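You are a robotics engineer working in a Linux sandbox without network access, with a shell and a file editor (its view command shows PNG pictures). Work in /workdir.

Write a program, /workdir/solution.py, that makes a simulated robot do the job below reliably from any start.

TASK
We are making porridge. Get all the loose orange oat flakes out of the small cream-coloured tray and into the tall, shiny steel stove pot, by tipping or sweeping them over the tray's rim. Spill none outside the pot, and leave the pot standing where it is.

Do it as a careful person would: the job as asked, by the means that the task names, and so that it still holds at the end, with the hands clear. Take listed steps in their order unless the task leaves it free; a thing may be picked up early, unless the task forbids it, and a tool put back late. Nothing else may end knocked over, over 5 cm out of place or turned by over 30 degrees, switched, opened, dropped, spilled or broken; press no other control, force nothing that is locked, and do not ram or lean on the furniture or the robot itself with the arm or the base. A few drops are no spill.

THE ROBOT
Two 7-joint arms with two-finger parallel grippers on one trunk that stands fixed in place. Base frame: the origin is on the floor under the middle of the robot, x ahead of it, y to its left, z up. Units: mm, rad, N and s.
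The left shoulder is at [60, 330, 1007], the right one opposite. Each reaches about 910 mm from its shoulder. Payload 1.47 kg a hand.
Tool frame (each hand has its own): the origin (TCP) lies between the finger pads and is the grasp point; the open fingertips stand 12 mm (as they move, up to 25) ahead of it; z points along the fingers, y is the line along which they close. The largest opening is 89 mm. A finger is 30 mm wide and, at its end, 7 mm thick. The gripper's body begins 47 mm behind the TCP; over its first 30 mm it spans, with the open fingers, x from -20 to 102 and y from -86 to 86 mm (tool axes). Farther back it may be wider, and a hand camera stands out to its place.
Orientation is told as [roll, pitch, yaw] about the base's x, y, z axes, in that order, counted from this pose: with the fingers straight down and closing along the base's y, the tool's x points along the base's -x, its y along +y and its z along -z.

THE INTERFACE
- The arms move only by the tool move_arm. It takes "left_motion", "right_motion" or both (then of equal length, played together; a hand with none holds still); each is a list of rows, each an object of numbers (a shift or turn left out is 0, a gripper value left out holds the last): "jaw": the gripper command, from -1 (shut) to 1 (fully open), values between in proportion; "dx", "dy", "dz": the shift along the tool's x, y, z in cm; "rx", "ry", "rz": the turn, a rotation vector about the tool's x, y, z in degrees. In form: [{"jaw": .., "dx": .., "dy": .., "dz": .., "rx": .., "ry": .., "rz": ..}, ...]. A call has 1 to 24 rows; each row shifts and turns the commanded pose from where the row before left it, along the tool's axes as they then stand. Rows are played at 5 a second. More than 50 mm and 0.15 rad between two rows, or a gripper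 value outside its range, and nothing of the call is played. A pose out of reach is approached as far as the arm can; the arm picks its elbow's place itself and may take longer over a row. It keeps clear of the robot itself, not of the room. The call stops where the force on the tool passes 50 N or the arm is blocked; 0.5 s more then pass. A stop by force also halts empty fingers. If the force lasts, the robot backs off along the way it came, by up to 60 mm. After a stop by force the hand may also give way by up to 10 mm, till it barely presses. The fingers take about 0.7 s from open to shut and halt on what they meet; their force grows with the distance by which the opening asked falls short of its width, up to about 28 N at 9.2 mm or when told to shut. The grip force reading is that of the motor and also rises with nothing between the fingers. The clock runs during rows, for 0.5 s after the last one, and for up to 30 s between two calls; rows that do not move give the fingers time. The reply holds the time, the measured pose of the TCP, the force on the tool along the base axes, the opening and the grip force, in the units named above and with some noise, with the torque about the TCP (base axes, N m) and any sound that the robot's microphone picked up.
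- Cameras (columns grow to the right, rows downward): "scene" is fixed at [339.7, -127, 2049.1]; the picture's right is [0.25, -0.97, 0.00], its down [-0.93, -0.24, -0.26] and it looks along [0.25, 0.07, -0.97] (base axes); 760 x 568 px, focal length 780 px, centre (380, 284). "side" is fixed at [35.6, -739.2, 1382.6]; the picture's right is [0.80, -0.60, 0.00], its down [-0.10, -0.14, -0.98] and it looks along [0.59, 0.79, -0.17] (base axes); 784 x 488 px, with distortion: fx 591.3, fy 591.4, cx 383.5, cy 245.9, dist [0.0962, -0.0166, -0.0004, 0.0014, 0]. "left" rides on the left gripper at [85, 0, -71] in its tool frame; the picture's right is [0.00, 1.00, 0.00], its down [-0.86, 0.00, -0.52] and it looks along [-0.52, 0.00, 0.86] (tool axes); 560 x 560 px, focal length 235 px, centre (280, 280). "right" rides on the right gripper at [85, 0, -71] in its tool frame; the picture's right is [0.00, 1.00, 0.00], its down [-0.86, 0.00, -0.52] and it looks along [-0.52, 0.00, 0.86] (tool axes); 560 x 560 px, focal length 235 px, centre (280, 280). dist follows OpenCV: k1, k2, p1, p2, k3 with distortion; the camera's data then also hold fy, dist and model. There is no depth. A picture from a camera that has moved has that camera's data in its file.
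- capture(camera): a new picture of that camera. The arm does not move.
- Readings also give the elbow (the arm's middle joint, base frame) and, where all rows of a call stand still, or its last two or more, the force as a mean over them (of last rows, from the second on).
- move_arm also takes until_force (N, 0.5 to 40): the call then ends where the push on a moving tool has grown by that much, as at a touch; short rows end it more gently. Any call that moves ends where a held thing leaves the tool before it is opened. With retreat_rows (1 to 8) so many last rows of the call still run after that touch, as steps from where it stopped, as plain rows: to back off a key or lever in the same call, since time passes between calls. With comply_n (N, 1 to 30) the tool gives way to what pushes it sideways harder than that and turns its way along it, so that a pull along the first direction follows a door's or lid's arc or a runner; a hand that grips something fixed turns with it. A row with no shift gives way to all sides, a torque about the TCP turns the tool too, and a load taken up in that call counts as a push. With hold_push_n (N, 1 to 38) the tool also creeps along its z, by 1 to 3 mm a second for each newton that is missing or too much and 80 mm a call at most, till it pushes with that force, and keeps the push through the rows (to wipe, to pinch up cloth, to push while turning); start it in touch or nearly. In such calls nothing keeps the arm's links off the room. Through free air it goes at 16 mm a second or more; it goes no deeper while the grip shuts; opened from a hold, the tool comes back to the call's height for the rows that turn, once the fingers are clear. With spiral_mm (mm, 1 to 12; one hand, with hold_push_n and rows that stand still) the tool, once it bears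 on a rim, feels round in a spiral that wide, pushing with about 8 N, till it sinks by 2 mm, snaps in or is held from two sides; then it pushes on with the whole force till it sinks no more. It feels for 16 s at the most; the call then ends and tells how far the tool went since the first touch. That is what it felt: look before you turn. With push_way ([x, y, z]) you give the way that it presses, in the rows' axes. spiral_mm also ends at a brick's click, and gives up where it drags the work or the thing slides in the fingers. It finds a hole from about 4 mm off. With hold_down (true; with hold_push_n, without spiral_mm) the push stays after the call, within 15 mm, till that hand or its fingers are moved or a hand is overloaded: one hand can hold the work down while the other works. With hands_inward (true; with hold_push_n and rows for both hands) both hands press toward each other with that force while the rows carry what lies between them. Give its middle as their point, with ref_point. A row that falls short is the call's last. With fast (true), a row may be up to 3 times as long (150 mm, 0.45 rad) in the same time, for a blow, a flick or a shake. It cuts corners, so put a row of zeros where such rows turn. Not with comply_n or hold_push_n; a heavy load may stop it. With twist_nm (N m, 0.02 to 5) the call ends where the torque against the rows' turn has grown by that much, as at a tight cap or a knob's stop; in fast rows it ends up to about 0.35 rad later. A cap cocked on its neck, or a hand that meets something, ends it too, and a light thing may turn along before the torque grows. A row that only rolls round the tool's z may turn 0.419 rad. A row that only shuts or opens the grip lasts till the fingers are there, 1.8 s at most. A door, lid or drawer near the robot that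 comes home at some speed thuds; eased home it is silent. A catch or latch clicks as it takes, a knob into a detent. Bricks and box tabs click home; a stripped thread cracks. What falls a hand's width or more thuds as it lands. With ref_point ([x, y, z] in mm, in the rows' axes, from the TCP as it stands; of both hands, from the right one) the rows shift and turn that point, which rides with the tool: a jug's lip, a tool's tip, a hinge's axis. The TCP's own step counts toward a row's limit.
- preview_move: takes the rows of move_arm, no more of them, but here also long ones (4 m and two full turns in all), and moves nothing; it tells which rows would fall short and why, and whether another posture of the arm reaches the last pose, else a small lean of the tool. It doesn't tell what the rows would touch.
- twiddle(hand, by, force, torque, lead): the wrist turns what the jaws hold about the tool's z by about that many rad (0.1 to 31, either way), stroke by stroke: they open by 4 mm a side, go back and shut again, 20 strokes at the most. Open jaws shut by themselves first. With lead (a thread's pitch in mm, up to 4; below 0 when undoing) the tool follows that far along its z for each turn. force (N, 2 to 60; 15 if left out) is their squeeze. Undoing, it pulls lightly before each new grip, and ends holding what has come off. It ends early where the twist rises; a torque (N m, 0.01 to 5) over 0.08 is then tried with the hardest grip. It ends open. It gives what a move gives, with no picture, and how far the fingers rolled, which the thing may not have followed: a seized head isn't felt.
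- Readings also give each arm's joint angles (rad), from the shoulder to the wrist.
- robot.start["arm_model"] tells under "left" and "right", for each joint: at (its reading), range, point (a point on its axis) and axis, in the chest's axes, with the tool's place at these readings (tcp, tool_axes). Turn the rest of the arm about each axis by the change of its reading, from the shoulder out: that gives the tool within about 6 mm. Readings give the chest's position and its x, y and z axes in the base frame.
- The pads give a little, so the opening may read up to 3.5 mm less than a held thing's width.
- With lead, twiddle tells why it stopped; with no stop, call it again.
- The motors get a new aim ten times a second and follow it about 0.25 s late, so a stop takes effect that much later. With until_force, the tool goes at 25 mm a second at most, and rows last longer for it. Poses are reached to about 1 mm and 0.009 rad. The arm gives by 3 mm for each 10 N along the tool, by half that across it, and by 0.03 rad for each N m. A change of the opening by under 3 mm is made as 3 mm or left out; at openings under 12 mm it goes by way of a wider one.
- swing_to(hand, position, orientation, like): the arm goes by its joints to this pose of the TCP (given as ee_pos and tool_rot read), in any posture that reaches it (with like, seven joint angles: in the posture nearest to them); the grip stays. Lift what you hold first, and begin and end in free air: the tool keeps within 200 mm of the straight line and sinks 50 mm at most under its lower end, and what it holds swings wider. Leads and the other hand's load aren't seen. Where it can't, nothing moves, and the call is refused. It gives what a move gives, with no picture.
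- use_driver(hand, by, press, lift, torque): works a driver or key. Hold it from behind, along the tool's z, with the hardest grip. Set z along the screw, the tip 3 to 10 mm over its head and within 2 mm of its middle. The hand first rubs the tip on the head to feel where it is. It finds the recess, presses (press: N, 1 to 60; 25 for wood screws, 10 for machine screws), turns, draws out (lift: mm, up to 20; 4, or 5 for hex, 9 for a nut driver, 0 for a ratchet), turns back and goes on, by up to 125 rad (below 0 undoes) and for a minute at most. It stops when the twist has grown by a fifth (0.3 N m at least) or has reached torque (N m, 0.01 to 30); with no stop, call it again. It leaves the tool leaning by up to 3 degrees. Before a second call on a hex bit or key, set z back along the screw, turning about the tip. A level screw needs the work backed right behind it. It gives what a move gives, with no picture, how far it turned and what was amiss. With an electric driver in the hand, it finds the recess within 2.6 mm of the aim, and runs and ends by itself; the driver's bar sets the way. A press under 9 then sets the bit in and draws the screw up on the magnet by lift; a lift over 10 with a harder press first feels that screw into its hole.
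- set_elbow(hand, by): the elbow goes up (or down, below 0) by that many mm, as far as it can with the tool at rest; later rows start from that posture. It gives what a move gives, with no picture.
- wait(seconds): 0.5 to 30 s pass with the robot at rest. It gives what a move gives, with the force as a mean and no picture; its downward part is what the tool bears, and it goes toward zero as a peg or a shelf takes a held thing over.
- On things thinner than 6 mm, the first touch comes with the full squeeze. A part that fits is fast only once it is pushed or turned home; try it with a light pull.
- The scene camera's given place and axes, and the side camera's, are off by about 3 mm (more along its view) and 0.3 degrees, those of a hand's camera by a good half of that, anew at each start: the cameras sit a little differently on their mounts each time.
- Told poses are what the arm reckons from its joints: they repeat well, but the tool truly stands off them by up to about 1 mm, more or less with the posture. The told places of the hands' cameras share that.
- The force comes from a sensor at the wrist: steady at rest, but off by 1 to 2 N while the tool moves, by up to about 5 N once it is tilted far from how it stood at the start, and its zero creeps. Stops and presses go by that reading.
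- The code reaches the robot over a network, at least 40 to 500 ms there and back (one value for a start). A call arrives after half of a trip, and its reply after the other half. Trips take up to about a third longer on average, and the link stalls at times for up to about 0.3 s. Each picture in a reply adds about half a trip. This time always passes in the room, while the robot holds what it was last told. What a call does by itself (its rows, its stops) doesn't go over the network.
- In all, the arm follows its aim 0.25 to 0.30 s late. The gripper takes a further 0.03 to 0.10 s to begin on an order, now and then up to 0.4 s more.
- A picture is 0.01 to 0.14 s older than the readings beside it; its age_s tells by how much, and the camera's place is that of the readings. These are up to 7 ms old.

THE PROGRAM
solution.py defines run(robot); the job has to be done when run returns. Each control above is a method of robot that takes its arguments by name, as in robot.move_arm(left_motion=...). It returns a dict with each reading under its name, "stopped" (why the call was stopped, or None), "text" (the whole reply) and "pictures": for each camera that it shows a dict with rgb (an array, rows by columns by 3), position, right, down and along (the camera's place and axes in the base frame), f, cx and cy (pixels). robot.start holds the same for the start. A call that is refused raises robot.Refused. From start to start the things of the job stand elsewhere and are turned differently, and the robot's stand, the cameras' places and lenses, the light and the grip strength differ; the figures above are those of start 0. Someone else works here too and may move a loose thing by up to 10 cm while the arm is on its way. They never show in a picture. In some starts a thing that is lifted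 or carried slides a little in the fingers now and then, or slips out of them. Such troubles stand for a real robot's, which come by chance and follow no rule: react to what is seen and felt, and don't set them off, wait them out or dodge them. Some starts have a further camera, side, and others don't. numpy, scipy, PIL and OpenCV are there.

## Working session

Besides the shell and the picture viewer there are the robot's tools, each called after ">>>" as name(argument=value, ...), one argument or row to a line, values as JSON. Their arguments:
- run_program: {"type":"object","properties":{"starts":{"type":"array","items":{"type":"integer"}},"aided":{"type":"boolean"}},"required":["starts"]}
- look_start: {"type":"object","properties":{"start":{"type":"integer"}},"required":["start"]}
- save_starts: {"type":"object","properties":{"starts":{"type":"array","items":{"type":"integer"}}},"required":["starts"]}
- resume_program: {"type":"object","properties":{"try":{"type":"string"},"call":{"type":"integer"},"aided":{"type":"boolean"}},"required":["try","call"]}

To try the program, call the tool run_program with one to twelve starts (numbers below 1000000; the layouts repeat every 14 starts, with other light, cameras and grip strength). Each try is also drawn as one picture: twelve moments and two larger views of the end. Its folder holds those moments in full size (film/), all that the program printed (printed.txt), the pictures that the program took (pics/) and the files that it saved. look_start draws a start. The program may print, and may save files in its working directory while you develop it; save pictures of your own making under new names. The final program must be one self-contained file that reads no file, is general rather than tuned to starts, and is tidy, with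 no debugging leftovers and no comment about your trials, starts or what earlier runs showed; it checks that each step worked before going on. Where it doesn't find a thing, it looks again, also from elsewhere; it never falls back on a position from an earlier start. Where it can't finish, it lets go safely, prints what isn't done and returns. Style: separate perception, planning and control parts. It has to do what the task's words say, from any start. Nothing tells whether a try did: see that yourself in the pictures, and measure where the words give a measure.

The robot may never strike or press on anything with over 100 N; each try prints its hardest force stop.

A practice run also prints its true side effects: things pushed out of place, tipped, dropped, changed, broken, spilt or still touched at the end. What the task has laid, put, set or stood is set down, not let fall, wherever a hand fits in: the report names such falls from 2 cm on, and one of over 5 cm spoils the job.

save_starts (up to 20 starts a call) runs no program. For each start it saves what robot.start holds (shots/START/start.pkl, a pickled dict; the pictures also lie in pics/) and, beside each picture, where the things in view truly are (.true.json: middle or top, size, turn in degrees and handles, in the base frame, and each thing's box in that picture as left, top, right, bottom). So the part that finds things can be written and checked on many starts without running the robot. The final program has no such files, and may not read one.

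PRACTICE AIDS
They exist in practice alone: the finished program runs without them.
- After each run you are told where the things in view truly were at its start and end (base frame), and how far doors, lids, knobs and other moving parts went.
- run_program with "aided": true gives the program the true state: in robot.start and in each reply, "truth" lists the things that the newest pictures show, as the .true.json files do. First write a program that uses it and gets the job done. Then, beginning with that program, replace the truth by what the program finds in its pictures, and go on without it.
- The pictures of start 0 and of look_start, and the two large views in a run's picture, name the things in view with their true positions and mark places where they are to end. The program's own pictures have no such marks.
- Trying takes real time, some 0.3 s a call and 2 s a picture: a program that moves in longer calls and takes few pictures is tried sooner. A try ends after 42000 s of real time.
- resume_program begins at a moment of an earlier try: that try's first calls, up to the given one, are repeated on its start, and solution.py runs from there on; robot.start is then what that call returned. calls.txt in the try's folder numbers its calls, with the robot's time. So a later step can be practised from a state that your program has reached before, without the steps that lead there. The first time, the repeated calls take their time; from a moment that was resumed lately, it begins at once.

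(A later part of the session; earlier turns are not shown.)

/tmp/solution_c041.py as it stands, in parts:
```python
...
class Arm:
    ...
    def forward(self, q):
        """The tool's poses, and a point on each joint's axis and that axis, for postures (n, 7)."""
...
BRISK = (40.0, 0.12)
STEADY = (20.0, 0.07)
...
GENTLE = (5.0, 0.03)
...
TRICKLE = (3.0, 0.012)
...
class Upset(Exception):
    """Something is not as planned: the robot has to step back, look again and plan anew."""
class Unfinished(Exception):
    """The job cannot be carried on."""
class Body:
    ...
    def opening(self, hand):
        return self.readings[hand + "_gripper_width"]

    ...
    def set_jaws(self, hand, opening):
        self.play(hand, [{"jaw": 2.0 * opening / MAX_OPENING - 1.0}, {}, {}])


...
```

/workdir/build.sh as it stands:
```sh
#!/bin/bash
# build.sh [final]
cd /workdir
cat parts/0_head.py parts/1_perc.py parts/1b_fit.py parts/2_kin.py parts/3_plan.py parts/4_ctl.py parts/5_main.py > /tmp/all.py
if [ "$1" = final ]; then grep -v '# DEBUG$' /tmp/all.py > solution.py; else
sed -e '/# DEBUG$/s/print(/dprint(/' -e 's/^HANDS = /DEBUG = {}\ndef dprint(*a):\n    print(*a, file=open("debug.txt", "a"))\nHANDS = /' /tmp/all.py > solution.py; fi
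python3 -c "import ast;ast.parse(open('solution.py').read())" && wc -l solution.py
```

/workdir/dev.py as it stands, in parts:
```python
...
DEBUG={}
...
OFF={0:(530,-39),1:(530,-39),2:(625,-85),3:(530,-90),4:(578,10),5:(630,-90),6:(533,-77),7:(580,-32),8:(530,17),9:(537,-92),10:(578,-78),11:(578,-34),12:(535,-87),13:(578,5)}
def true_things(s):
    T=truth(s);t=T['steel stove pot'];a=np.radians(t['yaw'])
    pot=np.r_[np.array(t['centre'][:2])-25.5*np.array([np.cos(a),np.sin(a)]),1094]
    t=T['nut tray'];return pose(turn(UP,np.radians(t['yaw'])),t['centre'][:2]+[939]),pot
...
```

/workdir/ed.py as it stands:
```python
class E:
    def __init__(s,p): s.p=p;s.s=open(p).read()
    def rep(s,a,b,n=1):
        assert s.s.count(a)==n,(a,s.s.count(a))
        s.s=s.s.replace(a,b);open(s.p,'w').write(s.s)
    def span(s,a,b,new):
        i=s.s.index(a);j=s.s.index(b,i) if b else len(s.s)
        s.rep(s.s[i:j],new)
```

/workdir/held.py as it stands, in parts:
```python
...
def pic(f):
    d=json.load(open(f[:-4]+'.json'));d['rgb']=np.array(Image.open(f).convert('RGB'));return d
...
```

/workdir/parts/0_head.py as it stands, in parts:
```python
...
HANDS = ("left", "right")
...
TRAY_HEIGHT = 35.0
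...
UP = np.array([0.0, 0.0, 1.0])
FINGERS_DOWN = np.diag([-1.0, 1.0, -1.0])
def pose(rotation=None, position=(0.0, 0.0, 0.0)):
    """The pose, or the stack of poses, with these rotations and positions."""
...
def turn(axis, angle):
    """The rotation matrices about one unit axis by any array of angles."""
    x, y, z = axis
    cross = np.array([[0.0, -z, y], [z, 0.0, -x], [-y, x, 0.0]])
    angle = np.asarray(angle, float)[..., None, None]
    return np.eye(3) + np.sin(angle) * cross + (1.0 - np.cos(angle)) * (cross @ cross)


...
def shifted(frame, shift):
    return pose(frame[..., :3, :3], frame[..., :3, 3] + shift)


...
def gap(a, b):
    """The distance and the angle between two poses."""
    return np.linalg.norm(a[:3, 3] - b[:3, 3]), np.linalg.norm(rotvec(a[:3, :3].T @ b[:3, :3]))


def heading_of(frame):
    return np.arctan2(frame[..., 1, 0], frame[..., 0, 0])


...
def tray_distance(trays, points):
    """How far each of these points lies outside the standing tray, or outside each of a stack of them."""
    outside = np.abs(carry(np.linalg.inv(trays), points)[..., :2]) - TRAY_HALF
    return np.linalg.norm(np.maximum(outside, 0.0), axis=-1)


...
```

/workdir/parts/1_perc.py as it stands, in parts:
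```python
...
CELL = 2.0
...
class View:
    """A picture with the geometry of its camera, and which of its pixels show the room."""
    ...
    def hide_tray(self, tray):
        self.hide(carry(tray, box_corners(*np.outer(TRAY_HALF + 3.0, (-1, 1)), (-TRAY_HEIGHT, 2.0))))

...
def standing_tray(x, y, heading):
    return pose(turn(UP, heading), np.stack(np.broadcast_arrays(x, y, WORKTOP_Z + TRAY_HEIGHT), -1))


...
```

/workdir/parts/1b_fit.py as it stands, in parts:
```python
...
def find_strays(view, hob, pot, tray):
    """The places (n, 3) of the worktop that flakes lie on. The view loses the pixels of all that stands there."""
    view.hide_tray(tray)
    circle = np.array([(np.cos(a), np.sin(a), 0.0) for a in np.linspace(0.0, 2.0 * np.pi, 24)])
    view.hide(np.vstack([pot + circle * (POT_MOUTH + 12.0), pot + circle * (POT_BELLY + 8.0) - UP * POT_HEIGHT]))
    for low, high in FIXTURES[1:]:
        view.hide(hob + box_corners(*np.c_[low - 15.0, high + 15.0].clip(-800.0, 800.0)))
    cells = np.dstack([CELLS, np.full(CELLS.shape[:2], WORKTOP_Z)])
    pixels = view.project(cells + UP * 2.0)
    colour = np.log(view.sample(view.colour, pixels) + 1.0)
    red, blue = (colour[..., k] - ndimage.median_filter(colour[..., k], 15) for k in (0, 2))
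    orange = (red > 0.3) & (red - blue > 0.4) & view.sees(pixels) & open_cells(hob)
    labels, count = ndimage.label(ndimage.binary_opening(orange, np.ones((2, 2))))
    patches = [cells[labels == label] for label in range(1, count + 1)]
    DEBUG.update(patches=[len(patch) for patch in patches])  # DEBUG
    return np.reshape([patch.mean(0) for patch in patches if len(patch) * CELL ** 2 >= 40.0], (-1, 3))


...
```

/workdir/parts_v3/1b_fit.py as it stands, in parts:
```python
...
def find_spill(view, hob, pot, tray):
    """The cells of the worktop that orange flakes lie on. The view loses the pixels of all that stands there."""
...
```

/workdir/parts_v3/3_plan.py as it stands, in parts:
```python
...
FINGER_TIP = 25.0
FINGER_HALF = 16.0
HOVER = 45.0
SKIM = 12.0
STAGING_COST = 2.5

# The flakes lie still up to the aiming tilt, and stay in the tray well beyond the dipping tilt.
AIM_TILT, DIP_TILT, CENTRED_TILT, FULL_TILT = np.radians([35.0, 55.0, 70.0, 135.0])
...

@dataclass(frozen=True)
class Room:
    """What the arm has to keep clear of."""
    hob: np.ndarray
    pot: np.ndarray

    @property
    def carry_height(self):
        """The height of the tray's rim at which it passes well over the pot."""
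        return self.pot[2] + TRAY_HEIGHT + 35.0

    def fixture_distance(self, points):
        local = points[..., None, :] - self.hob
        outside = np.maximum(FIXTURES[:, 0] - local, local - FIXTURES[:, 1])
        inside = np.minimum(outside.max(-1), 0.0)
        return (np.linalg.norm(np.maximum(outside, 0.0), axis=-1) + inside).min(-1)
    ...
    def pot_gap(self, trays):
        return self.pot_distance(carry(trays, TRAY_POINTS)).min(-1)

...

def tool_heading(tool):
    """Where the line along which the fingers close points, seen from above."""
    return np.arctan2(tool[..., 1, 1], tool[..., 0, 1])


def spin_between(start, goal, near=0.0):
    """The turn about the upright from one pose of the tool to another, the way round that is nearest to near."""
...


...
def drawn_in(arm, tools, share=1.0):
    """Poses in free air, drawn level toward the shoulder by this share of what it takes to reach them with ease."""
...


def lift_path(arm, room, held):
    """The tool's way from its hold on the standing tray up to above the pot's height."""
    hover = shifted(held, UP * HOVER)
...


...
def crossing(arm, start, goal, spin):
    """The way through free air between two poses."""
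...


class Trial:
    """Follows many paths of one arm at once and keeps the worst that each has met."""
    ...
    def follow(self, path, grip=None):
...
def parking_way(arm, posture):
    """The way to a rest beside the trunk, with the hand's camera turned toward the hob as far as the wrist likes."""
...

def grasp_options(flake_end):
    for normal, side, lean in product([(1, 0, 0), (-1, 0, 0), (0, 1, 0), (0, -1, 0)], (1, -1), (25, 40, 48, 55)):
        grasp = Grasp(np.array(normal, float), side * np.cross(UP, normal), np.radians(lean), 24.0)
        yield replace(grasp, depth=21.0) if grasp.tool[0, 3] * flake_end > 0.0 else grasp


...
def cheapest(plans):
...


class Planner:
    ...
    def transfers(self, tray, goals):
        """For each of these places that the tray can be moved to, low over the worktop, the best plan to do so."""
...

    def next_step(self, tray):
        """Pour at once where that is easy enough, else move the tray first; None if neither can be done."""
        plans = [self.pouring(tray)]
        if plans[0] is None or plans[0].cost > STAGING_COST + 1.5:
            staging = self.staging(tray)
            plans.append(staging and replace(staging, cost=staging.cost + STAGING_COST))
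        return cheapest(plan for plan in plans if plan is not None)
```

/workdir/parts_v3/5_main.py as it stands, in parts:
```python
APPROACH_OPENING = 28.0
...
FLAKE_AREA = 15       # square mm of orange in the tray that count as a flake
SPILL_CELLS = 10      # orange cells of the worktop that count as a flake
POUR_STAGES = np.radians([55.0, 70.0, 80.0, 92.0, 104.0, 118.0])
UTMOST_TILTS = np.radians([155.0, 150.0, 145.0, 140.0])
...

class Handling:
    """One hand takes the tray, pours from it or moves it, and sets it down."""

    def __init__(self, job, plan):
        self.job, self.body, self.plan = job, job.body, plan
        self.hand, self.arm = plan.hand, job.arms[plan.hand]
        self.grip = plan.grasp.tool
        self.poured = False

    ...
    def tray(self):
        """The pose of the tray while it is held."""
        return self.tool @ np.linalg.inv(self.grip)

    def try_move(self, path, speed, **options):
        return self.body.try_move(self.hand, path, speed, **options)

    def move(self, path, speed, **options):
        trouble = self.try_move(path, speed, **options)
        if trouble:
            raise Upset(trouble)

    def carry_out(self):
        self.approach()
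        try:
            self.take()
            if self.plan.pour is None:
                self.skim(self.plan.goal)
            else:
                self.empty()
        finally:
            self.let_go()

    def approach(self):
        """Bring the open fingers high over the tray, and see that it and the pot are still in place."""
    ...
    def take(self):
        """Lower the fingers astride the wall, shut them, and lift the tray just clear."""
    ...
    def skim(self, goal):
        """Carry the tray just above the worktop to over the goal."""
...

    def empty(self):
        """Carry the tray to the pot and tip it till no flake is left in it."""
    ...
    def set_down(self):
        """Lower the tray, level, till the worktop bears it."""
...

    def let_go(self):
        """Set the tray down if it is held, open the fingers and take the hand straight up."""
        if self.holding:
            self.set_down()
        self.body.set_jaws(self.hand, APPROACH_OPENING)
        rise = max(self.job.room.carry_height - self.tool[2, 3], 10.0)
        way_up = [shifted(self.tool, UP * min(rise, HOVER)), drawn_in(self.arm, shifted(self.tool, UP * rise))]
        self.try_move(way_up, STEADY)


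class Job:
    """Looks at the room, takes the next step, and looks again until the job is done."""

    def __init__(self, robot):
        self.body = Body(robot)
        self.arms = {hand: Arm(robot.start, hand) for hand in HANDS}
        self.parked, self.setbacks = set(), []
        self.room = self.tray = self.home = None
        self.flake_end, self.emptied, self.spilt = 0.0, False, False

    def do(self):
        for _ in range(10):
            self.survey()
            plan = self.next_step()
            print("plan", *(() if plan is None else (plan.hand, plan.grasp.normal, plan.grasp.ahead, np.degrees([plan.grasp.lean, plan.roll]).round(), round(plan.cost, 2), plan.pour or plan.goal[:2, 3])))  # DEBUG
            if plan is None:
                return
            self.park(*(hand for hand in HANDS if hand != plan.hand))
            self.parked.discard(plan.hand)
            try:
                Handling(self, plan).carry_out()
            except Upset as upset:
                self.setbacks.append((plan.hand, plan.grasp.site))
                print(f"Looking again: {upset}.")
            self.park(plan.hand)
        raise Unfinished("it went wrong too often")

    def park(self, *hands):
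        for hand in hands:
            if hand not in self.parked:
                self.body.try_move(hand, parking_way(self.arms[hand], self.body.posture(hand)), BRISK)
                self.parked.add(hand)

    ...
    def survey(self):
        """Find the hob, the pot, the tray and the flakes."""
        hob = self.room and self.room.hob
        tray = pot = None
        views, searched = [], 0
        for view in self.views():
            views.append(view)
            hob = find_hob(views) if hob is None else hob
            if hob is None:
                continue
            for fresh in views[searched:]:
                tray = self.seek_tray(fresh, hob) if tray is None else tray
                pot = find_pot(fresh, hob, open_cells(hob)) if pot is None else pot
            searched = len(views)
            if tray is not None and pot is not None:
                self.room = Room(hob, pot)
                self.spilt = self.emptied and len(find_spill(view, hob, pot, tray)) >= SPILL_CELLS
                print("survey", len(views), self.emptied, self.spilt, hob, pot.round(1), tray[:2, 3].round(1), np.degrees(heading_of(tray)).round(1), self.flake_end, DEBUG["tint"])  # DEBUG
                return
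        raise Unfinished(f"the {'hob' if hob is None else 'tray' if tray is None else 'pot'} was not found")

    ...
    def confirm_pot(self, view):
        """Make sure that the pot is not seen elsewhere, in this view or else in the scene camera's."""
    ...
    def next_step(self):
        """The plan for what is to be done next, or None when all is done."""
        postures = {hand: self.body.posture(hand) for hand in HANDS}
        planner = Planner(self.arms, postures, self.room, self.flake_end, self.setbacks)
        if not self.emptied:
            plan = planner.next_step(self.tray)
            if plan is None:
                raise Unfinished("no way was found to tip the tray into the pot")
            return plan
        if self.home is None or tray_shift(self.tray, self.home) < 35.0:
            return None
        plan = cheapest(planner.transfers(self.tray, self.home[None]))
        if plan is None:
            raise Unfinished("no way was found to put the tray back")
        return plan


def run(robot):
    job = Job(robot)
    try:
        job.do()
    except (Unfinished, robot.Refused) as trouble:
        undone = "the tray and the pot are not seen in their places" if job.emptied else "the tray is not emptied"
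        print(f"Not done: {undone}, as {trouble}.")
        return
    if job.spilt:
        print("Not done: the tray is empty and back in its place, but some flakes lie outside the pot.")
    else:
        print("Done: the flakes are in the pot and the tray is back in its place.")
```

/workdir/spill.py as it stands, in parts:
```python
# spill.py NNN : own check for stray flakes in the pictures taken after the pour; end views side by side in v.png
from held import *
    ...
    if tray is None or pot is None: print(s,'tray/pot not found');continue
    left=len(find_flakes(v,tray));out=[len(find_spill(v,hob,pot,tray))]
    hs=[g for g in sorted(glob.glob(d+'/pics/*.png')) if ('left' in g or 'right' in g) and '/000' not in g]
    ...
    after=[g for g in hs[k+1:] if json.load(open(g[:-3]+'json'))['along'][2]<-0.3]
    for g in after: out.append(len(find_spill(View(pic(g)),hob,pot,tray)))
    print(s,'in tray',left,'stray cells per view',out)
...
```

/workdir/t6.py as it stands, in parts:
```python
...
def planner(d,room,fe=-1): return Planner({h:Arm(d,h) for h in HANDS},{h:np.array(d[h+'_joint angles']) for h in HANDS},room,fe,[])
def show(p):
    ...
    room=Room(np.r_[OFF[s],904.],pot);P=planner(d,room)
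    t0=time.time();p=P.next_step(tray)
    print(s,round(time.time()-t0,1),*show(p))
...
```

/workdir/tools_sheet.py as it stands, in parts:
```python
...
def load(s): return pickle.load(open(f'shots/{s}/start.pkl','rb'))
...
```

```bash
cd /workdir && python3 - <<'EOF'
from ed import E
e=E('parts/1b_fit.py')
e.rep('len(patch) * CELL ** 2 >= 40.0]','len(patch) > 6]')
e=E('parts/3_plan.py')
e.rep('''STAGING_COST = 2.5
''','''STAGING_COST = 2.5
FINGER_ROOM = 55.0    # how far from the tray a flake must lie to be picked up
''')
e.rep('''def tool_heading(tool):''','''@dataclass(frozen=True)
class Pick:
    """One hand takes a stray flake off the worktop and lays it back in the tray."""
    hand: str
    flake: np.ndarray
    cost: float


def tool_heading(tool):''')
e.rep('''def grasp_options(flake_end):''','''def reach_down(arm, posture, room, point):
    """The best way to bring the fingertips down on a point: its cost, the way to above it, and the pose on it."""
    leans, headings = np.radians(list(product((0, 20, 32, 44, 55), range(0, 360, 20)))).T
    rotations = turn(UP, headings) @ turn((0, 1, 0), -leans) @ turn(UP, np.pi) @ FINGERS_DOWN
    lowest = np.c_[np.where(leans > 0.0, 2.0 - FINGER_HALF, 0.0), 0.0 * leans, np.full(len(leans), FINGER_TIP)]
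    tools = pose(rotations) @ pose(None, -lowest)
    tools = shifted(tools, point)
    way_up = lift_path(arm, room, tools)
    start = arm.forward(posture[None])[0][0]
    spins = spin_between(start, tools)
    ways = crossing(arm, start, way_up[-1], spins)
    trial = Trial(arm, room, np.tile(posture, (len(tools), 1))).follow([*ways, *way_up[::-1], tools])
    costs = trial.cost + 0.1 * np.abs(spins) + leans
    best = np.argmin(costs)
    return costs[best], ways[:, best], tools[best]


def drop_point(tray):
    """Where a flake is let go: in the tray's middle, just over those that lie there."""
    return tray[:3, 3] - UP * (TRAY_HEIGHT - 14.0)


def grasp_options(flake_end):''')
e.rep('''    def next_step(self, tray):
        """Pour at once''','''    def picking(self, tray, flake):
        """The best plan to pick up this flake with a hand that also reaches the tray, or None."""
        plans = []
        for hand, arm in self.arms.items():
            costs = [reach_down(arm, self.postures[hand], self.room, point)[0] for point in (flake, drop_point(tray))]
            plans.append(Pick(hand, flake, sum(costs)))
        return cheapest(plan for plan in plans if np.isfinite(plan.cost))

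    def making_room(self, tray, flake, strays):
        """The best plan to move the tray away from this flake without setting it on another, or None."""
        offsets = np.array(list(product(np.arange(-120.0, 121.0, 30.0), repeat=2)))
        goals = standing_tray(*(tray[:2, 3] + offsets).T, np.full(len(offsets), heading_of(tray)))
        on_hob = (np.abs(goals[:, :2, 3] - self.room.hob[:2] - (150.0, 0.0)) < (90.0, 230.0)).all(1)
        clear = (tray_distance(goals, [flake])[:, 0] > FINGER_ROOM + 8.0) & (tray_distance(goals, strays).min(1) > 15.0)
        goals = goals[on_hob & clear & (self.room.pot_gap(goals) > 10.0)]
        moves = self.transfers(tray, goals) if len(goals) else []
        return cheapest(replace(move, cost=move.cost + gap(move.goal, tray)[0] / 100.0) for move in moves)

    def tidying(self, tray, strays):
        """The next step toward getting these stray flakes back into the tray, or None."""
        distances = tray_distance(tray, strays)
        for k in np.argsort(-distances):
            plan = self.picking(tray, strays[k])
            if plan is not None and distances[k] < FINGER_ROOM:
                plan = self.making_room(tray, strays[k], strays)
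            if plan is not None:
                return plan
        return None

    def emptying(self, tray):
        """Pour at once''')

e=E('parts/5_main.py')
e.rep('''SPILL_CELLS = 10      # orange cells of the worktop that count as a flake
''','')
e.span('class Handling:','    @property\n    def holding','''class Errand:
    """What one hand does from leaving its rest till it is high over the worktop again."""

    def __init__(self, job, plan):
        self.job, self.body, self.plan = job, job.body, plan
        self.hand, self.arm = plan.hand, job.arms[plan.hand]

    @property
    def tool(self):
        return self.body.tool(self.hand)

    @property
    def posture(self):
        return self.body.posture(self.hand)

    def try_move(self, path, speed, **options):
        return self.body.try_move(self.hand, path, speed, **options)

    def move(self, path, speed, **options):
        trouble = self.try_move(path, speed, **options)
        if trouble:
            raise Upset(trouble)

    def withdraw(self):
        """Open the fingers and take the hand straight up."""
        self.body.set_jaws(self.hand, APPROACH_OPENING)
        rise = max(self.job.room.carry_height - self.tool[2, 3], 10.0)
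        way_up = [shifted(self.tool, UP * min(rise, HOVER)), drawn_in(self.arm, shifted(self.tool, UP * rise))]
        self.try_move(way_up, STEADY)


class Tidying(Errand):
    """One hand picks a stray flake off the worktop and lays it back in the tray."""

    def carry_out(self):
        self.job.tried.append(self.plan.flake)
        self.body.set_jaws(self.hand, APPROACH_OPENING)
        try:
            self.pinch(self.hover_over(self.plan.flake))
            self.move([self.hover_over(drop_point(self.job.tray))], GENTLE, until_force=4.0)
            self.job.emptied = False
        finally:
            self.withdraw()

    def hover_over(self, point):
        """Bring the fingertips to a little above this point; gives the pose that has them on it."""
        cost, way, goal = reach_down(self.arm, self.posture, self.job.room, point)
        print("reach", round(cost, 2), point.round(1), np.degrees(np.arccos(-goal[2, 2])).round())  # DEBUG
        if not np.isfinite(cost):
            raise Upset("the fingers cannot get there")
        self.move(way, BRISK)
        view = self.body.view(self.hand)
        view.hide_tray(self.job.tray)
        self.job.confirm_pot(view)
        self.move(lift_path(self.arm, self.job.room, goal)[::-1], STEADY)
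        return goal

    def pinch(self, goal):
        """Find the flake from close by, feel for the worktop on both sides of it, take it and lift it."""
        room = self.job.room
        offsets = find_strays(self.body.view(self.hand), room.hob, room.pot, self.job.tray) - self.plan.flake
        print("offsets", offsets.round(1), DEBUG["patches"])  # DEBUG
        offset = min(offsets, key=np.linalg.norm, default=None)
        if offset is None or np.linalg.norm(offset) > 20.0:
            raise Upset("the flake is not seen from the hand")
        self.move([shifted(goal, offset + UP * 12.0)], GENTLE, until_force=6.0)
        if self.try_move([shifted(goal, offset - UP * 12.0)], TRICKLE, until_force=3.0) is None:
            raise Upset("the fingers did not find the worktop")
        self.body.view(self.hand)  # DEBUG
        self.move([shifted(self.tool, UP * 1.0)], TRICKLE)
        self.body.set_jaws(self.hand, 0.0)
        self.body.view(self.hand)  # DEBUG
        self.move(lift_path(self.arm, room, self.tool), STEADY)
        if self.body.opening(self.hand) < 2.0:
            raise Upset("the fingers missed the flake")


class Handling(Errand):
    """One hand takes the tray, pours from it or moves it, and sets it down."""

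    def __init__(self, job, plan):
        super().__init__(job, plan)
        self.grip = plan.grasp.tool
        self.poured = False

''')
e.rep('''        return self.tool @ np.linalg.inv(self.grip)

    def try_move(self, path, speed, **options):
        return self.body.try_move(self.hand, path, speed, **options)

    def move(self, path, speed, **options):
        trouble = self.try_move(path, speed, **options)
        if trouble:
            raise Upset(trouble)

    def carry_out(self):
        self.approach()
        try:
            self.take()
            if self.plan.pour is None:
                self.skim(self.plan.goal)
            else:
                self.empty()
        finally:
            self.let_go()
''','''        return self.tool @ np.linalg.inv(self.grip)

    def carry_out(self):
        self.approach()
        try:
            self.take()
            if self.plan.pour is None:
                self.skim(self.plan.goal)
            else:
                self.empty()
        finally:
            if self.holding:
                self.set_down()
            self.withdraw()
''')
e.span('\n    def let_go(self):','\n\nclass Job:','')
e.rep('''        self.parked, self.setbacks = set(), []
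        self.room = self.tray = self.home = None
        self.flake_end, self.emptied, self.spilt = 0.0, False, False
''','''        self.parked, self.setbacks, self.tried = set(), [], []
        self.room = self.tray = self.home = self.strays = None
        self.flake_end, self.emptied = 0.0, False
''')
e.span('        for _ in range(10):\n            self.survey()','    def park(','''        for _ in range(40):
            self.survey()
            plan = self.next_step()
            print("plan", *((plan,) if not isinstance(plan, Plan) else (plan.hand, plan.grasp.normal, plan.grasp.ahead, np.degrees([plan.grasp.lean, plan.roll]).round(), round(plan.cost, 2), plan.pour or plan.goal[:2, 3])))  # DEBUG
            if plan is None:
                return
            if len(self.setbacks) == 10:
                break
            self.park(*(hand for hand in HANDS if hand != plan.hand))
            self.parked.discard(plan.hand)
            try:
                (Tidying if isinstance(plan, Pick) else Handling)(self, plan).carry_out()
            except Upset as upset:
                if isinstance(plan, Plan):
                    self.setbacks.append((plan.hand, plan.grasp.site))
                print(f"Looking again: {upset}.")
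            self.park(plan.hand)
        raise Unfinished("it went wrong too often")

''')
e.rep('''                self.spilt = self.emptied and len(find_spill(view, hob, pot, tray)) >= SPILL_CELLS
''','''                self.strays = find_strays(view, hob, pot, tray)
''')
e.rep('self.emptied, self.spilt, hob,','self.emptied, self.strays.round(), hob,')
e.rep('''        if not self.emptied:
            plan = planner.next_step(self.tray)
''','''        strays = [flake for flake in self.strays if sum(np.linalg.norm(flake - old) < 20.0 for old in self.tried) < 3]
        plan = planner.tidying(self.tray, strays) if strays and len(self.tried) < 25 else None
        if plan is not None:
            return plan
        if not self.emptied:
            plan = planner.emptying(self.tray)
''')
e.rep('''    if job.spilt:''','''    if len(job.strays):''')
e=E('t6.py');e.rep('P.next_step','P.emptying')
e=E('t27.py');e.rep('P.next_step','P.emptying')
e=E('spill.py');e.rep('len(find_spill(v,hob,pot,tray))','cells(v,hob,pot,tray)');e.rep('len(find_spill(View(pic(g)),hob,pot,tray))','cells(View(pic(g)),hob,pot,tray)')
e.rep('ims=[]\n','''ims=[]
def cells(*a):
    find_strays(*a);return sum(DEBUG['patches'])
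''')
EOF
cat > t30.py <<'EOF'
from t6 import *
s=3;d=load(s);tray,pot=true_things(s);hob=np.r_[OFF[s],904.]
room=Room(hob,pot);P=planner(d,room)
for h in HANDS:
    arm=P.arms[h];q=P.postures[h]
    P.postures[h]=Trial(arm,None,q[None]).follow(parking_way(arm,q)).q[0]
for x in range(-20,400,50):
    row=[]
    for y in range(350,-351,-50):
        p=hob+(x,y,0);o=[]
        for h in HANDS:
            c,w,g=reach_down(P.arms[h],P.postures[h],room,p)
            o.append(f'{np.degrees(np.arccos(-g[2,2])):2.0f}' if np.isfinite(c) else ' .')
        row.append('/'.join(o))
    print(f'{x:4d}',*row)
print(pot-hob,tray[:3,3]-hob)
S=hob+np.array([[-21.0, 271.0, 0.0], [137.0, 124.0, 0.0], [164.0, 200.0, 0.0]])
tray=standing_tray(630,151,np.radians(16))
print(tray_distance(tray,S))
t0=time.time();print(P.tidying(tray,list(S)),time.time()-t0)
t0=time.time();print(show(P.tidying(tray,[S[0],S[2]])),time.time()-t0)
EOF
python3 t30.py
```

```text
 -20 20/20 20/20 20/20 20/20 20/20 20/20 20/20 20/20 20/20 20/20 20/20 32/20 32/20 44/20 55/20
  30 20/32 20/20 20/20 20/20 20/20 20/20 20/20 32/32 32/32 20/20 32/20 32/20 44/20 55/20  ./20
  80 20/32 20/32 20/20 20/20 20/20 20/20 44/44 55/55 55/55 55/55 44/44 44/20 55/20  ./20  ./20
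 130 20/44 20/32 20/32 20/20 32/20 44/44  ./ .  ./ .  ./ .  ./ .  ./55 55/32 55/20  ./20  ./20
 180 20/55 20/44 20/44 20/32 20/44 55/55  ./ .  ./ .  ./ .  ./ .  ./ .  ./44  ./20  ./20  ./20
 230 20/ . 20/55 32/44 32/44 32/55 55/ .  ./ .  ./ .  ./ .  ./ .  ./ .  ./44  ./20  ./44  ./44
 280 32/ . 44/ .  ./ .  ./ .  ./ .  ./ .  ./ .  ./ .  ./ .  ./ .  ./ .  ./55  ./32  ./55  ./55
 330 32/ . 55/ .  ./ .  ./ .  ./ .  ./ .  ./ .  ./ .  ./ .  ./ .  ./ .  ./ .  ./ .  ./ .  ./ .
 380 55/ .  ./ .  ./ .  ./ .  ./ .  ./ .  ./ .  ./ .  ./ .  ./ .  ./ .  ./ .  ./ .  ./ .  ./ .
[212.78 -40.6  190.  ] [115. 242.  35.]
[39.95 72.67  7.05]
Pick(hand='left', flake=array([667.,  34., 904.]), cost=np.float64(2.150699421381582)) 0.23694086074829102
('right', array([-1.,  0.]), array([0., 1.]), 25, 'roll', -24, 'cost', np.float64(0.99), 'goal', array([600.,  61.]), 16) 0.7669887542724609
```

```bash
cd /workdir && python3 - <<'EOF'
from ed import E
e=E('parts/3_plan.py')
e.rep('''    trial = Trial(arm, room, np.tile(posture, (len(tools), 1))).follow([*ways, *way_up[::-1], tools])
''','''    trial = Trial(arm, room, np.tile(posture, (len(tools), 1)))
    trial.follow([*ways, *way_up[::-1], shifted(tools, UP * SKIM)])
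''')
e.rep('''    tools = pose(rotations) @ pose(None, -lowest)
    tools = shifted(tools, point)
''','''    tools = pose(rotations, point) @ pose(None, -lowest)
''')
EOF
python3 t30.py; ./build.sh
```

```text
 -20  0/20  0/20  0/ 0  0/ 0  0/ 0  0/ 0  0/ 0  0/ 0  0/ 0 20/ 0 20/ 0 32/ 0 44/ 0 44/ 0 55/ 0
  30  0/32  0/20  0/20  0/ 0  0/ 0  0/ 0  0/ 0 44/32 44/44 32/32 32/ 0 32/ 0 44/ 0 55/ 0  ./ 0
  80  0/44  0/32  0/20  0/20  0/20 32/ 0 55/55 55/55 55/55 55/55 44/44 44/ 0 55/ 0  ./ 0  ./ 0
 130  0/44  0/44  0/32  0/20  0/20 55/55  ./ .  ./ .  ./ .  ./ .  ./55 55/44 55/ 0  ./ 0  ./ 0
 180  0/55  0/44 20/44 20/32 32/44 55/55  ./ .  ./ .  ./ .  ./ .  ./ .  ./55  ./ 0  ./ 0  ./ 0
 230 20/ . 20/55 44/55 44/44 44/55 55/ .  ./ .  ./ .  ./ .  ./ .  ./ .  ./55  ./20  ./44  ./44
 280 32/ . 44/ .  ./ .  ./ .  ./ .  ./ .  ./ .  ./ .  ./ .  ./ .  ./ .  ./55  ./55  ./55  ./55
 330 44/ . 55/ .  ./ .  ./ .  ./ .  ./ .  ./ .  ./ .  ./ .  ./ .  ./ .  ./ .  ./ .  ./ .  ./ .
 380 55/ .  ./ .  ./ .  ./ .  ./ .  ./ .  ./ .  ./ .  ./ .  ./ .  ./ .  ./ .  ./ .  ./ .  ./ .
[212.78 -40.6  190.  ] [115. 242.  35.]
[39.95 72.67  7.05]
Pick(hand='left', flake=array([667.,  34., 904.]), cost=np.float64(0.8377580409572781)) 0.2512998580932617
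('right', array([-1.,  0.]), array([0., 1.]), 25, 'roll', -24, 'cost', np.float64(0.99), 'goal', array([600.,  61.]), 16) 0.7982268333435059
1580 solution.py
```

>>> run_program(
  starts=[367],
)

```text
start 367: the program ran to its end; ended at 683 s after 313 calls; force stops 0; side effects: none; picture: runs/020_start367/film.png
truly, at the start (base frame, mm): nut tray middle [645.0, 152.0, 921.0], turned 8.0 degrees; steel stove pot middle [745.0, -156.0, 999.0], turned -85.0 degrees
truly, at the end (base frame, mm): nut tray middle [645.0, 151.0, 921.0], turned 8.0 degrees; steel stove pot middle [753.0, -156.0, 999.0], turned -95.0 degrees; capsule coffee machine capsule lid middle [735.0, -590.0, 1184.0], turned to -0.0 degrees (shut 0.0, open 75.0)
truly, parts that move: hob front left dial turns from -165 (shut) to 0 (open) degrees: 0 at the start, 0 to 0 on the way, 0 at the end; hob back left dial turns from -165 (shut) to 0 (open) degrees: 0 at the start, 0 to 0 on the way, 0 at the end; hob back right dial turns from -165 (shut) to 0 (open) degrees: 0 at the start, 0 to 0 on the way, 0 at the end; hob front right dial turns from -165 (shut) to 0 (open) degrees: 0 at the start, 0 to 0 on the way, 0 at the end; cooker hood pull-out screen slides from 0 (shut) to 160 (open) mm: 0 at the start, 0 to 0 on the way, 0 at the end; capsule coffee machine capsule lid turns from 0 (shut) to 75 (open) degrees: -0 at the start, -0 to -0 on the way, -0 at the end
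Looking again: the tray is sliding out of the fingers.
Looking again: stopped in row 7 (right hand): the held thing left the tool; the commanded pose is now the measured one.
Looking again: the fingers missed the flake.
Looking again: the tray is sliding out of the fingers.
Looking again: the fingers missed the flake.
Looking again: stopped in row 14 (left hand): the force on the tool changed by as much as was asked; the commanded pose now lies on the row's line, as far along as the tool got.
Looking again: the tray is not where it was.
Looking again: the tray is sliding out of the fingers.
Done: the flakes are in the pot and the tray is back in its place.
```

```bash
cd /workdir && grep -v '^    ' runs/020_start367/debug.txt | cut -c1-230 | grep -v '^tilt\|^pot \|^confirm'
```

```text
survey 1 False [] [528. -82. 904.] [ 738.5 -130.3 1094. ] [640.3 153.7] 8.4 -1.0 0.87
plan right [0. 1. 0.] [ 1. -0. -0.] [  55. -172.] 1.84 Pour(corner=array([ 1., -1.]), sway=np.float64(0.17453292519943295), heading=np.float64(-1.6755160819145565), swing=np.float64(0.0))
tray (array([646.5, 151. ]), np.float64(8.1)) 0.99 2.6
tray (array([645.9, 151.7]), np.float64(8.1)) 0.92 -0.1
calibrate [ 0.1 -0.5  0.2] 0.91 [-1.3 -0.5 -0.1] [ 0.   0.3 -0.1]
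grip (0, 0, 0) (0, 0, 0) 0.0 0.0 [-0.  0. -0.] [ 0. -0. -0.] depth 20.6
grip (68, 15, 59) (68, 15, 61) 0.55 10.5 [-2.6 -0.   3.9] [ 0.  -3.5 -0. ] depth 15.6
pour 1.54 Pour(corner=array([ 1., -1.]), sway=np.float64(0.17453292519943295), heading=np.float64(-1.6755160819145565), swing=np.float64(0.0))
grip (24, 9, 9) (68, 20, 58) 0.46 12.8 [-3.8 -0.   7.3] [ 0. -3. -0.] depth 8.0
grip (65, 7, 54) (65, 7, 51) 0.59 7.7 [-1.8 -0.   2.5] [ 0.  -2.7  0. ] depth 4.7
grip (0, 0, 0) (0, 0, 0) 0.0 0.0 [0. 0. 0.] [ 0. -0. -0.] depth 4.7
survey 1 False [] [528. -82. 904.] [ 738.5 -130.3 1094. ] [640.3 153. ] 8.1 -1.0 0.89
plan right [ 0. -1.  0.] [ 1.  0. -0.] [ 55. 148.] 1.84 Pour(corner=array([1., 1.]), sway=np.float64(0.17453292519943295), heading=np.float64(2.0943951023931953), swing=np.float64(0.0))
tray (array([646.5, 148.7]), np.float64(7.9)) 0.96 2.3
tray (array([646.4, 150. ]), np.float64(8.0)) 0.95 0.8
calibrate [-0.   0.1 -0.3] 0.96 [-1.   0.1 -0.4] [ 0.2 -0.6  0. ]
grip (6, 2, 1) (6, 2, 1) -0.05 0.0 [0. 0. 0.] [ 0.  0. -0.] depth 20.1
survey 1 False [[546. 135. 904.]
 [592.  47. 904.]] [528. -82. 904.] [ 738.4 -130.3 1094. ] [637.3 126.3] 14.2 -1.0 0.9
plan left [-1.  0.  0.] [ 0. -1.  0.] [25. 54.] 0.69 [697.34448524 126.27336624]
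tray (array([640.3, 126.8]), np.float64(14.2)) 1.0 2.9
tray (array([641.4, 126.1]), np.float64(14.2)) 0.87 2.6
calibrate [ 0.6  0.2 -1.6] 0.9 [ 1.5  0.6 -1.2] [-0.1 -0.1 -0. ]
grip (0, 0, 0) (1, 1, 0) 0.0 0.0 [-0.  0.  0.] [-0.  0. -0.] depth 20.8
grip (0, 0, 0) (0, 0, 0) 0.0 0.0 [-0.  0.  0.] [-0.  0. -0.] depth 20.8
grip (0, 0, 0) (0, 0, 0) 0.0 0.0 [-0.  0.  0.] [ 0. -0.  0.] depth 20.8
grip (1, 0, 1) (1, 0, 1) 0.06 0.0 [-0.  0.  0.] [-0. -0. -0.] depth 20.8
survey 1 False [[546. 135. 904.]
 [592.  48. 904.]] [528. -82. 904.] [ 738.5 -130.3 1094. ] [693.4 128.5] 14.3 -1.0 0.88
plan Pick(hand='left', flake=array([546.25      , 135.16666667, 904.        ]), cost=np.float64(0.5347661548842996))
reach 0.05 [546.2 135.2 904. ] 0.0
offsets [[  4.9  -2.5   0. ]
 [ 51.5 -92.6   0. ]] [35, 46]
survey 1 False [[592.  48. 904.]] [528. -82. 904.] [ 738.5 -130.3 1094. ] [693.4 128.5] 14.3 -1.0 0.88
plan left [0. 1. 0.] [ 1. -0. -0.] [  40. -126.] 5.33 [723.39564083  98.49827855]
tray (array([695.2, 126. ]), np.float64(14.5)) 1.0 1.0
tray (array([696.8, 126.1]), np.float64(14.6)) 0.95 0.8
calibrate [-0.1  0.3 -0.3] 0.9 [ 0.8  0.4 -0.2] [-0.1 -0.3 -0.1]
grip (0, 0, 0) (0, 0, 0) 0.0 0.0 [-0.  0.  0.] [0. 0. 0.] depth 21.2
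grip (59, 5, 13) (68, 8, 59) 0.61 13.7 [-11.2  -0.    6.8] [ 0.  -0.3 -0. ] depth 8.8
grip (0, 0, 0) (0, 0, 0) 0.0 0.0 [0. 0. 0.] [ 0. -0.  0.] depth 8.8
survey 1 False [[592.  48. 904.]] [528. -82. 904.] [ 738.5 -130.3 1094. ] [715.3 100.1] 14.9 1.0 0.9
plan Pick(hand='left', flake=array([592.13636364,  47.90909091, 904.        ]), cost=np.float64(0.605737396904381))
reach 0.08 [592.1  47.9 904. ] 0.0
offsets [[ 3.8 -3.1  0. ]] [38]
survey 1 False [] [528. -82. 904.] [ 738.5 -130.3 1094. ] [715.3 100.1] 14.9 1.0 0.9
plan left [0. 1. 0.] [ 1. -0. -0.] [  55. -125.] 3.73 Pour(corner=array([1., 1.]), sway=0.0, heading=np.float64(1.0471975511965976), swing=np.float64(0.0))
tray (array([717. ,  98.2]), np.float64(14.8)) 0.97 -0.1
tray (array([718.3,  98.1]), np.float64(14.9)) 0.95 0.1
calibrate [ 0. -0.  0.] 0.96 [ 1.2 -0.   1.5] [ 0.1 -0.1  0. ]
grip (0, 0, 0) (0, 0, 0) 0.0 0.0 [-0.  0. -0.] [ 0. -0.  0.] depth 23.9
grip (0, 0, 0) (0, 0, 0) 0.0 0.0 [0. 0. 0.] [0. 0. 0.] depth 23.9
pour 2.37 Pour(corner=array([1., 1.]), sway=0.0, heading=np.float64(1.0471975511965976), swing=np.float64(0.0))
grip (4, 0, 2) (4, 0, 2) 0.11 0.0 [0. 0. 0.] [0. 0. 0.] depth 23.9
grip (4, 0, 3) (4, 0, 3) 0.16 0.0 [0. 0. 0.] [0. 0. 0.] depth 23.9
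grip (4, 1, 3) (4, 1, 3) 0.11 0.0 [0. 0. 0.] [0. 0. 0.] depth 23.9
grip (47, 6, 40) (47, 6, 42) 0.58 3.8 [ 0.8 -0.   3.5] [ 0.   0.5 -0. ] depth 22.6
grip (40, 9, 19) (61, 14, 27) 0.18 0.0 [-0.  0.  0.] [-0. -0.  0.] depth 22.6
grip (35, 9, 26) (66, 24, 30) 0.34 11.0 [-7.4  0.  -3.6] [-0.   6.6  0. ] depth 20.6
grip (30, 11, 8) (33, 11, 29) 0.38 14.9 [ 9.5 -0.1 11.5] [ 0. -0. -0.] depth 19.9
emptied False 0.84
grip (54, 7, 50) (54, 7, 50) 0.62 6.2 [ 0.3 -0.   0.5] [ 0.  -3.1 -0. ] depth 19.4
grip (0, 0, 0) (0, 0, 0) 0.0 0.0 [-0.  0.  0.] [0. 0. 0.] depth 19.4
survey 1 False [] [528. -82. 904.] [ 751.2 -130.2 1094. ] [715. 100.] 15.0 1.0 0.94
plan left [0. 1. 0.] [ 1. -0. -0.] [  55. -124.] 4.63 Pour(corner=array([1., 1.]), sway=0.0, heading=np.float64(1.2566370614359172), swing=np.float64(0.0))
tray (array([716.7,  97.8]), np.float64(15.1)) 0.99 -0.1
tray (array([718.1,  97.8]), np.float64(15.1)) 0.96 0.1
calibrate [ 0.  -0.  -0.2] 0.95 [ 1.3 -0.   0.3] [-0.  -0.4  0.1]
grip (0, 0, 0) (0, 0, 0) 0.0 0.0 [-0.  0. -0.] [0. 0. 0.] depth 24.5
grip (68, 14, 65) (68, 14, 64) 0.61 10.5 [-2.1 -0.   3.3] [ 0.  -3.9 -0. ] depth 20.1
pour 0.51 Pour(corner=array([1., 1.]), sway=0.0, heading=np.float64(1.2566370614359172), swing=np.float64(0.0))
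grip (0, 0, 0) (0, 0, 0) 0.0 0.0 [0. 0. 0.] [ 0. -0.  0.] depth 20.1
grip (0, 0, 0) (0, 0, 0) 0.0 0.0 [0. 0. 0.] [ 0.  0. -0.] depth 20.1
grip (4, 2, 3) (5, 2, 3) 0.05 0.0 [-0.  0.  0.] [0. 0. 0.] depth 20.1
grip (4, 4, 3) (4, 4, 3) -0.05 0.0 [0. 0. 0.] [ 0. -0. -0.] depth 20.1
grip (0, 0, 0) (4, 2, 3) 0.05 0.0 [0. 0. 0.] [ 0. -0.  0.] depth 20.1
grip (0, 0, 0) (0, 0, 0) 0.0 0.0 [ 0.  0. -0.] [ 0. -0.  0.] depth 20.1
grip (4, 3, 1) (66, 43, 26) -0.11 0.0 [ 0.  0. -0.] [ 0. -0.  0.] depth 20.1
grip (4, 3, 1) (4, 3, 1) -0.11 0.0 [ 0.  0. -0.] [ 0. -0.  0.] depth 20.1
grip (3, 3, 0) (3, 3, 0) -0.17 0.0 [ 0.  0. -0.] [ 0. -0.  0.] depth 20.1
grip (54, 16, 50) (54, 16, 50) 0.49 4.9 [ 0.6 -0.   3.3] [ 0.   2.6 -0. ] depth 19.4
emptied True 0.12
grip (0, 0, 0) (0, 0, 0) 0.0 0.0 [0. 0. 0.] [ 0. -0.  0.] depth 19.4
grip (56, 12, 53) (56, 12, 53) 0.58 8.3 [-1.  -0.   1.2] [ 0.  -3.7 -0. ] depth 17.1
survey 1 False [] [528. -82. 904.] [ 750.9 -130.4 1094. ] [714.   99.1] 15.4 -1.0 0.66
plan left [-1.  0.  0.] [ 0. -1.  0.] [  25. -215.] 6.31 [618.  98.]
tray (array([717.4,  99.3]), np.float64(15.6)) 0.98 1.5
tray None 0.38 0.6
survey 1 False [] [528. -82. 904.] [ 750.9 -130.5 1094. ] [659.9 111.5] 15.8 -1.0 0.64
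plan right [0. 1. 0.] [ 1. -0. -0.] [ 40. 125.] 2.67 Pour(corner=array([ 1., -1.]), sway=np.float64(0.17453292519943295), heading=np.float64(-1.8849555921538759), swing=np.float64(0.0))
tray (array([666.3, 108.4]), np.float64(15.7)) 0.99 5.2
tray (array([665.8, 109. ]), np.float64(15.8)) 0.92 1.0
calibrate [ 0.  -0.1 -0. ] 0.89 [-1.5 -0.2 -0. ] [-0.2  0.5 -0.2]
grip (7, 2, 4) (7, 2, 4) 0.09 0.0 [ 0. -0.  0.] [ 0. -0.  0.] depth 20.3
grip (65, 16, 20) (69, 17, 64) 0.56 17.8 [-0.9 -0.   6.8] [ 0. -7. -0.] depth 14.3
pour 1.66 Pour(corner=array([ 1., -1.]), sway=np.float64(0.17453292519943295), heading=np.float64(-1.8849555921538759), swing=np.float64(0.0))
grip (27, 6, 8) (70, 17, 41) 0.28 24.0 [-1.8 -0.   9.4] [ 0.  -9.1  0. ] depth 6.0
grip (11, 4, 3) (64, 19, 54) 0.44 10.1 [ 2.2 -0.  -1.3] [ 0.  -6.4  0. ] depth 7.1
grip (0, 0, 0) (0, 0, 0) 0.0 0.0 [-0.  0.  0.] [-0.  0.  0.] depth 7.1
survey 1 False [] [528. -82. 904.] [ 751.  -130.5 1094. ] [660.9 111. ] 16.0 0.0 0.3
plan right [ 0. -1.  0.] [ 1.  0. -0.] [ 48. 156.] 2.24 Pour(corner=array([1., 1.]), sway=np.float64(0.17453292519943295), heading=np.float64(2.303834612632515), swing=np.float64(0.0))
tray (array([667.3, 107.3]), np.float64(16.1)) 0.99 3.3
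tray (array([666.8, 108.4]), np.float64(16.2)) 0.94 0.9
calibrate [-0.   0.1 -0. ] 0.95 [-1.2  0.1 -0.2] [ 0.3 -0.1  0. ]
grip (0, 0, 0) (0, 0, 0) 0.0 0.0 [-0. -0.  0.] [0. 0. 0.] depth 23.2
grip (0, 0, 0) (0, 0, 0) 0.0 0.0 [-0. -0.  0.] [0. 0. 0.] depth 23.2
pour 1.14 Pour(corner=array([1., 1.]), sway=np.float64(0.17453292519943295), heading=np.float64(2.303834612632515), swing=np.float64(0.0))
grip (67, 12, 54) (67, 12, 46) 0.51 6.4 [-1.2 -0.   2.6] [ 0.  -2.2 -0. ] depth 20.3
grip (0, 0, 0) (0, 0, 0) 0.0 0.0 [0. 0. 0.] [ 0. -0. -0.] depth 20.3
grip (0, 0, 0) (0, 0, 0) 0.0 0.0 [0. 0. 0.] [-0.  0. -0.] depth 20.3
grip (0, 0, 0) (0, 0, 0) 0.0 0.0 [0. 0. 0.] [-0.  0. -0.] depth 20.3
grip (58, 17, 49) (58, 17, 49) 0.44 6.5 [0.8 0.  3.5] [ 0.   4.1 -0. ] depth 19.0
grip (0, 0, 0) (0, 0, 0) 0.0 0.0 [-0.  0. -0.] [0. 0. 0.] depth 19.0
grip (0, 0, 0) (0, 0, 0) 0.0 0.0 [-0.  0. -0.] [ 0.  0. -0.] depth 19.0
grip (0, 0, 0) (0, 0, 0) 0.0 0.0 [-0.  0. -0.] [0. 0. 0.] depth 19.0
grip (27, 7, 14) (42, 22, 21) 0.17 0.0 [-0.  0. -0.] [ 0.  0. -0.] depth 19.0
emptied True 0.18
grip (61, 9, 53) (59, 9, 52) 0.58 7.0 [-0.8 -0.   2.1] [ 0.  -2.7 -0. ] depth 16.6
grip (0, 0, 0) (0, 0, 0) 0.0 0.0 [-0. -0.  0.] [0. 0. 0.] depth 16.6
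survey 1 True [] [528. -82. 904.] [ 751.  -130.5 1094. ] [662.3 110.5] 16.0 0.0 0.24
plan left [ 0. -1.  0.] [ 1.  0. -0.] [  25. -123.] 0.26 [645.768661   151.72990292]
tray (array([664.2, 108.3]), np.float64(16.1)) 0.99 2.1
tray (array([665.2, 108.5]), np.float64(15.9)) 0.92 0.5
calibrate [ 0.1 -0.3 -0.4] 0.91 [ 2.  -0.3 -0.9] [ 0.  -0.3  0.1]
grip (4, 1, 3) (4, 1, 3) 0.11 0.0 [0. 0. 0.] [-0.  0. -0.] depth 25.1
grip (69, 4, 39) (72, 5, 34) 0.42 16.3 [ 1.5 -0.   2.4] [ 0.  -8.4 -0. ] depth 24.2
grip (0, 0, 0) (0, 0, 0) 0.0 0.0 [0. 0. 0.] [-0. -0.  0.] depth 24.2
grip (0, 0, 0) (0, 0, 0) 0.0 0.0 [ 0.  0. -0.] [-0. -0.  0.] depth 24.2
survey 1 True [] [528. -82. 904.] [ 750.9 -130.5 1094. ] [640.7 152.8] 8.0 0.0 0.22
plan None
```

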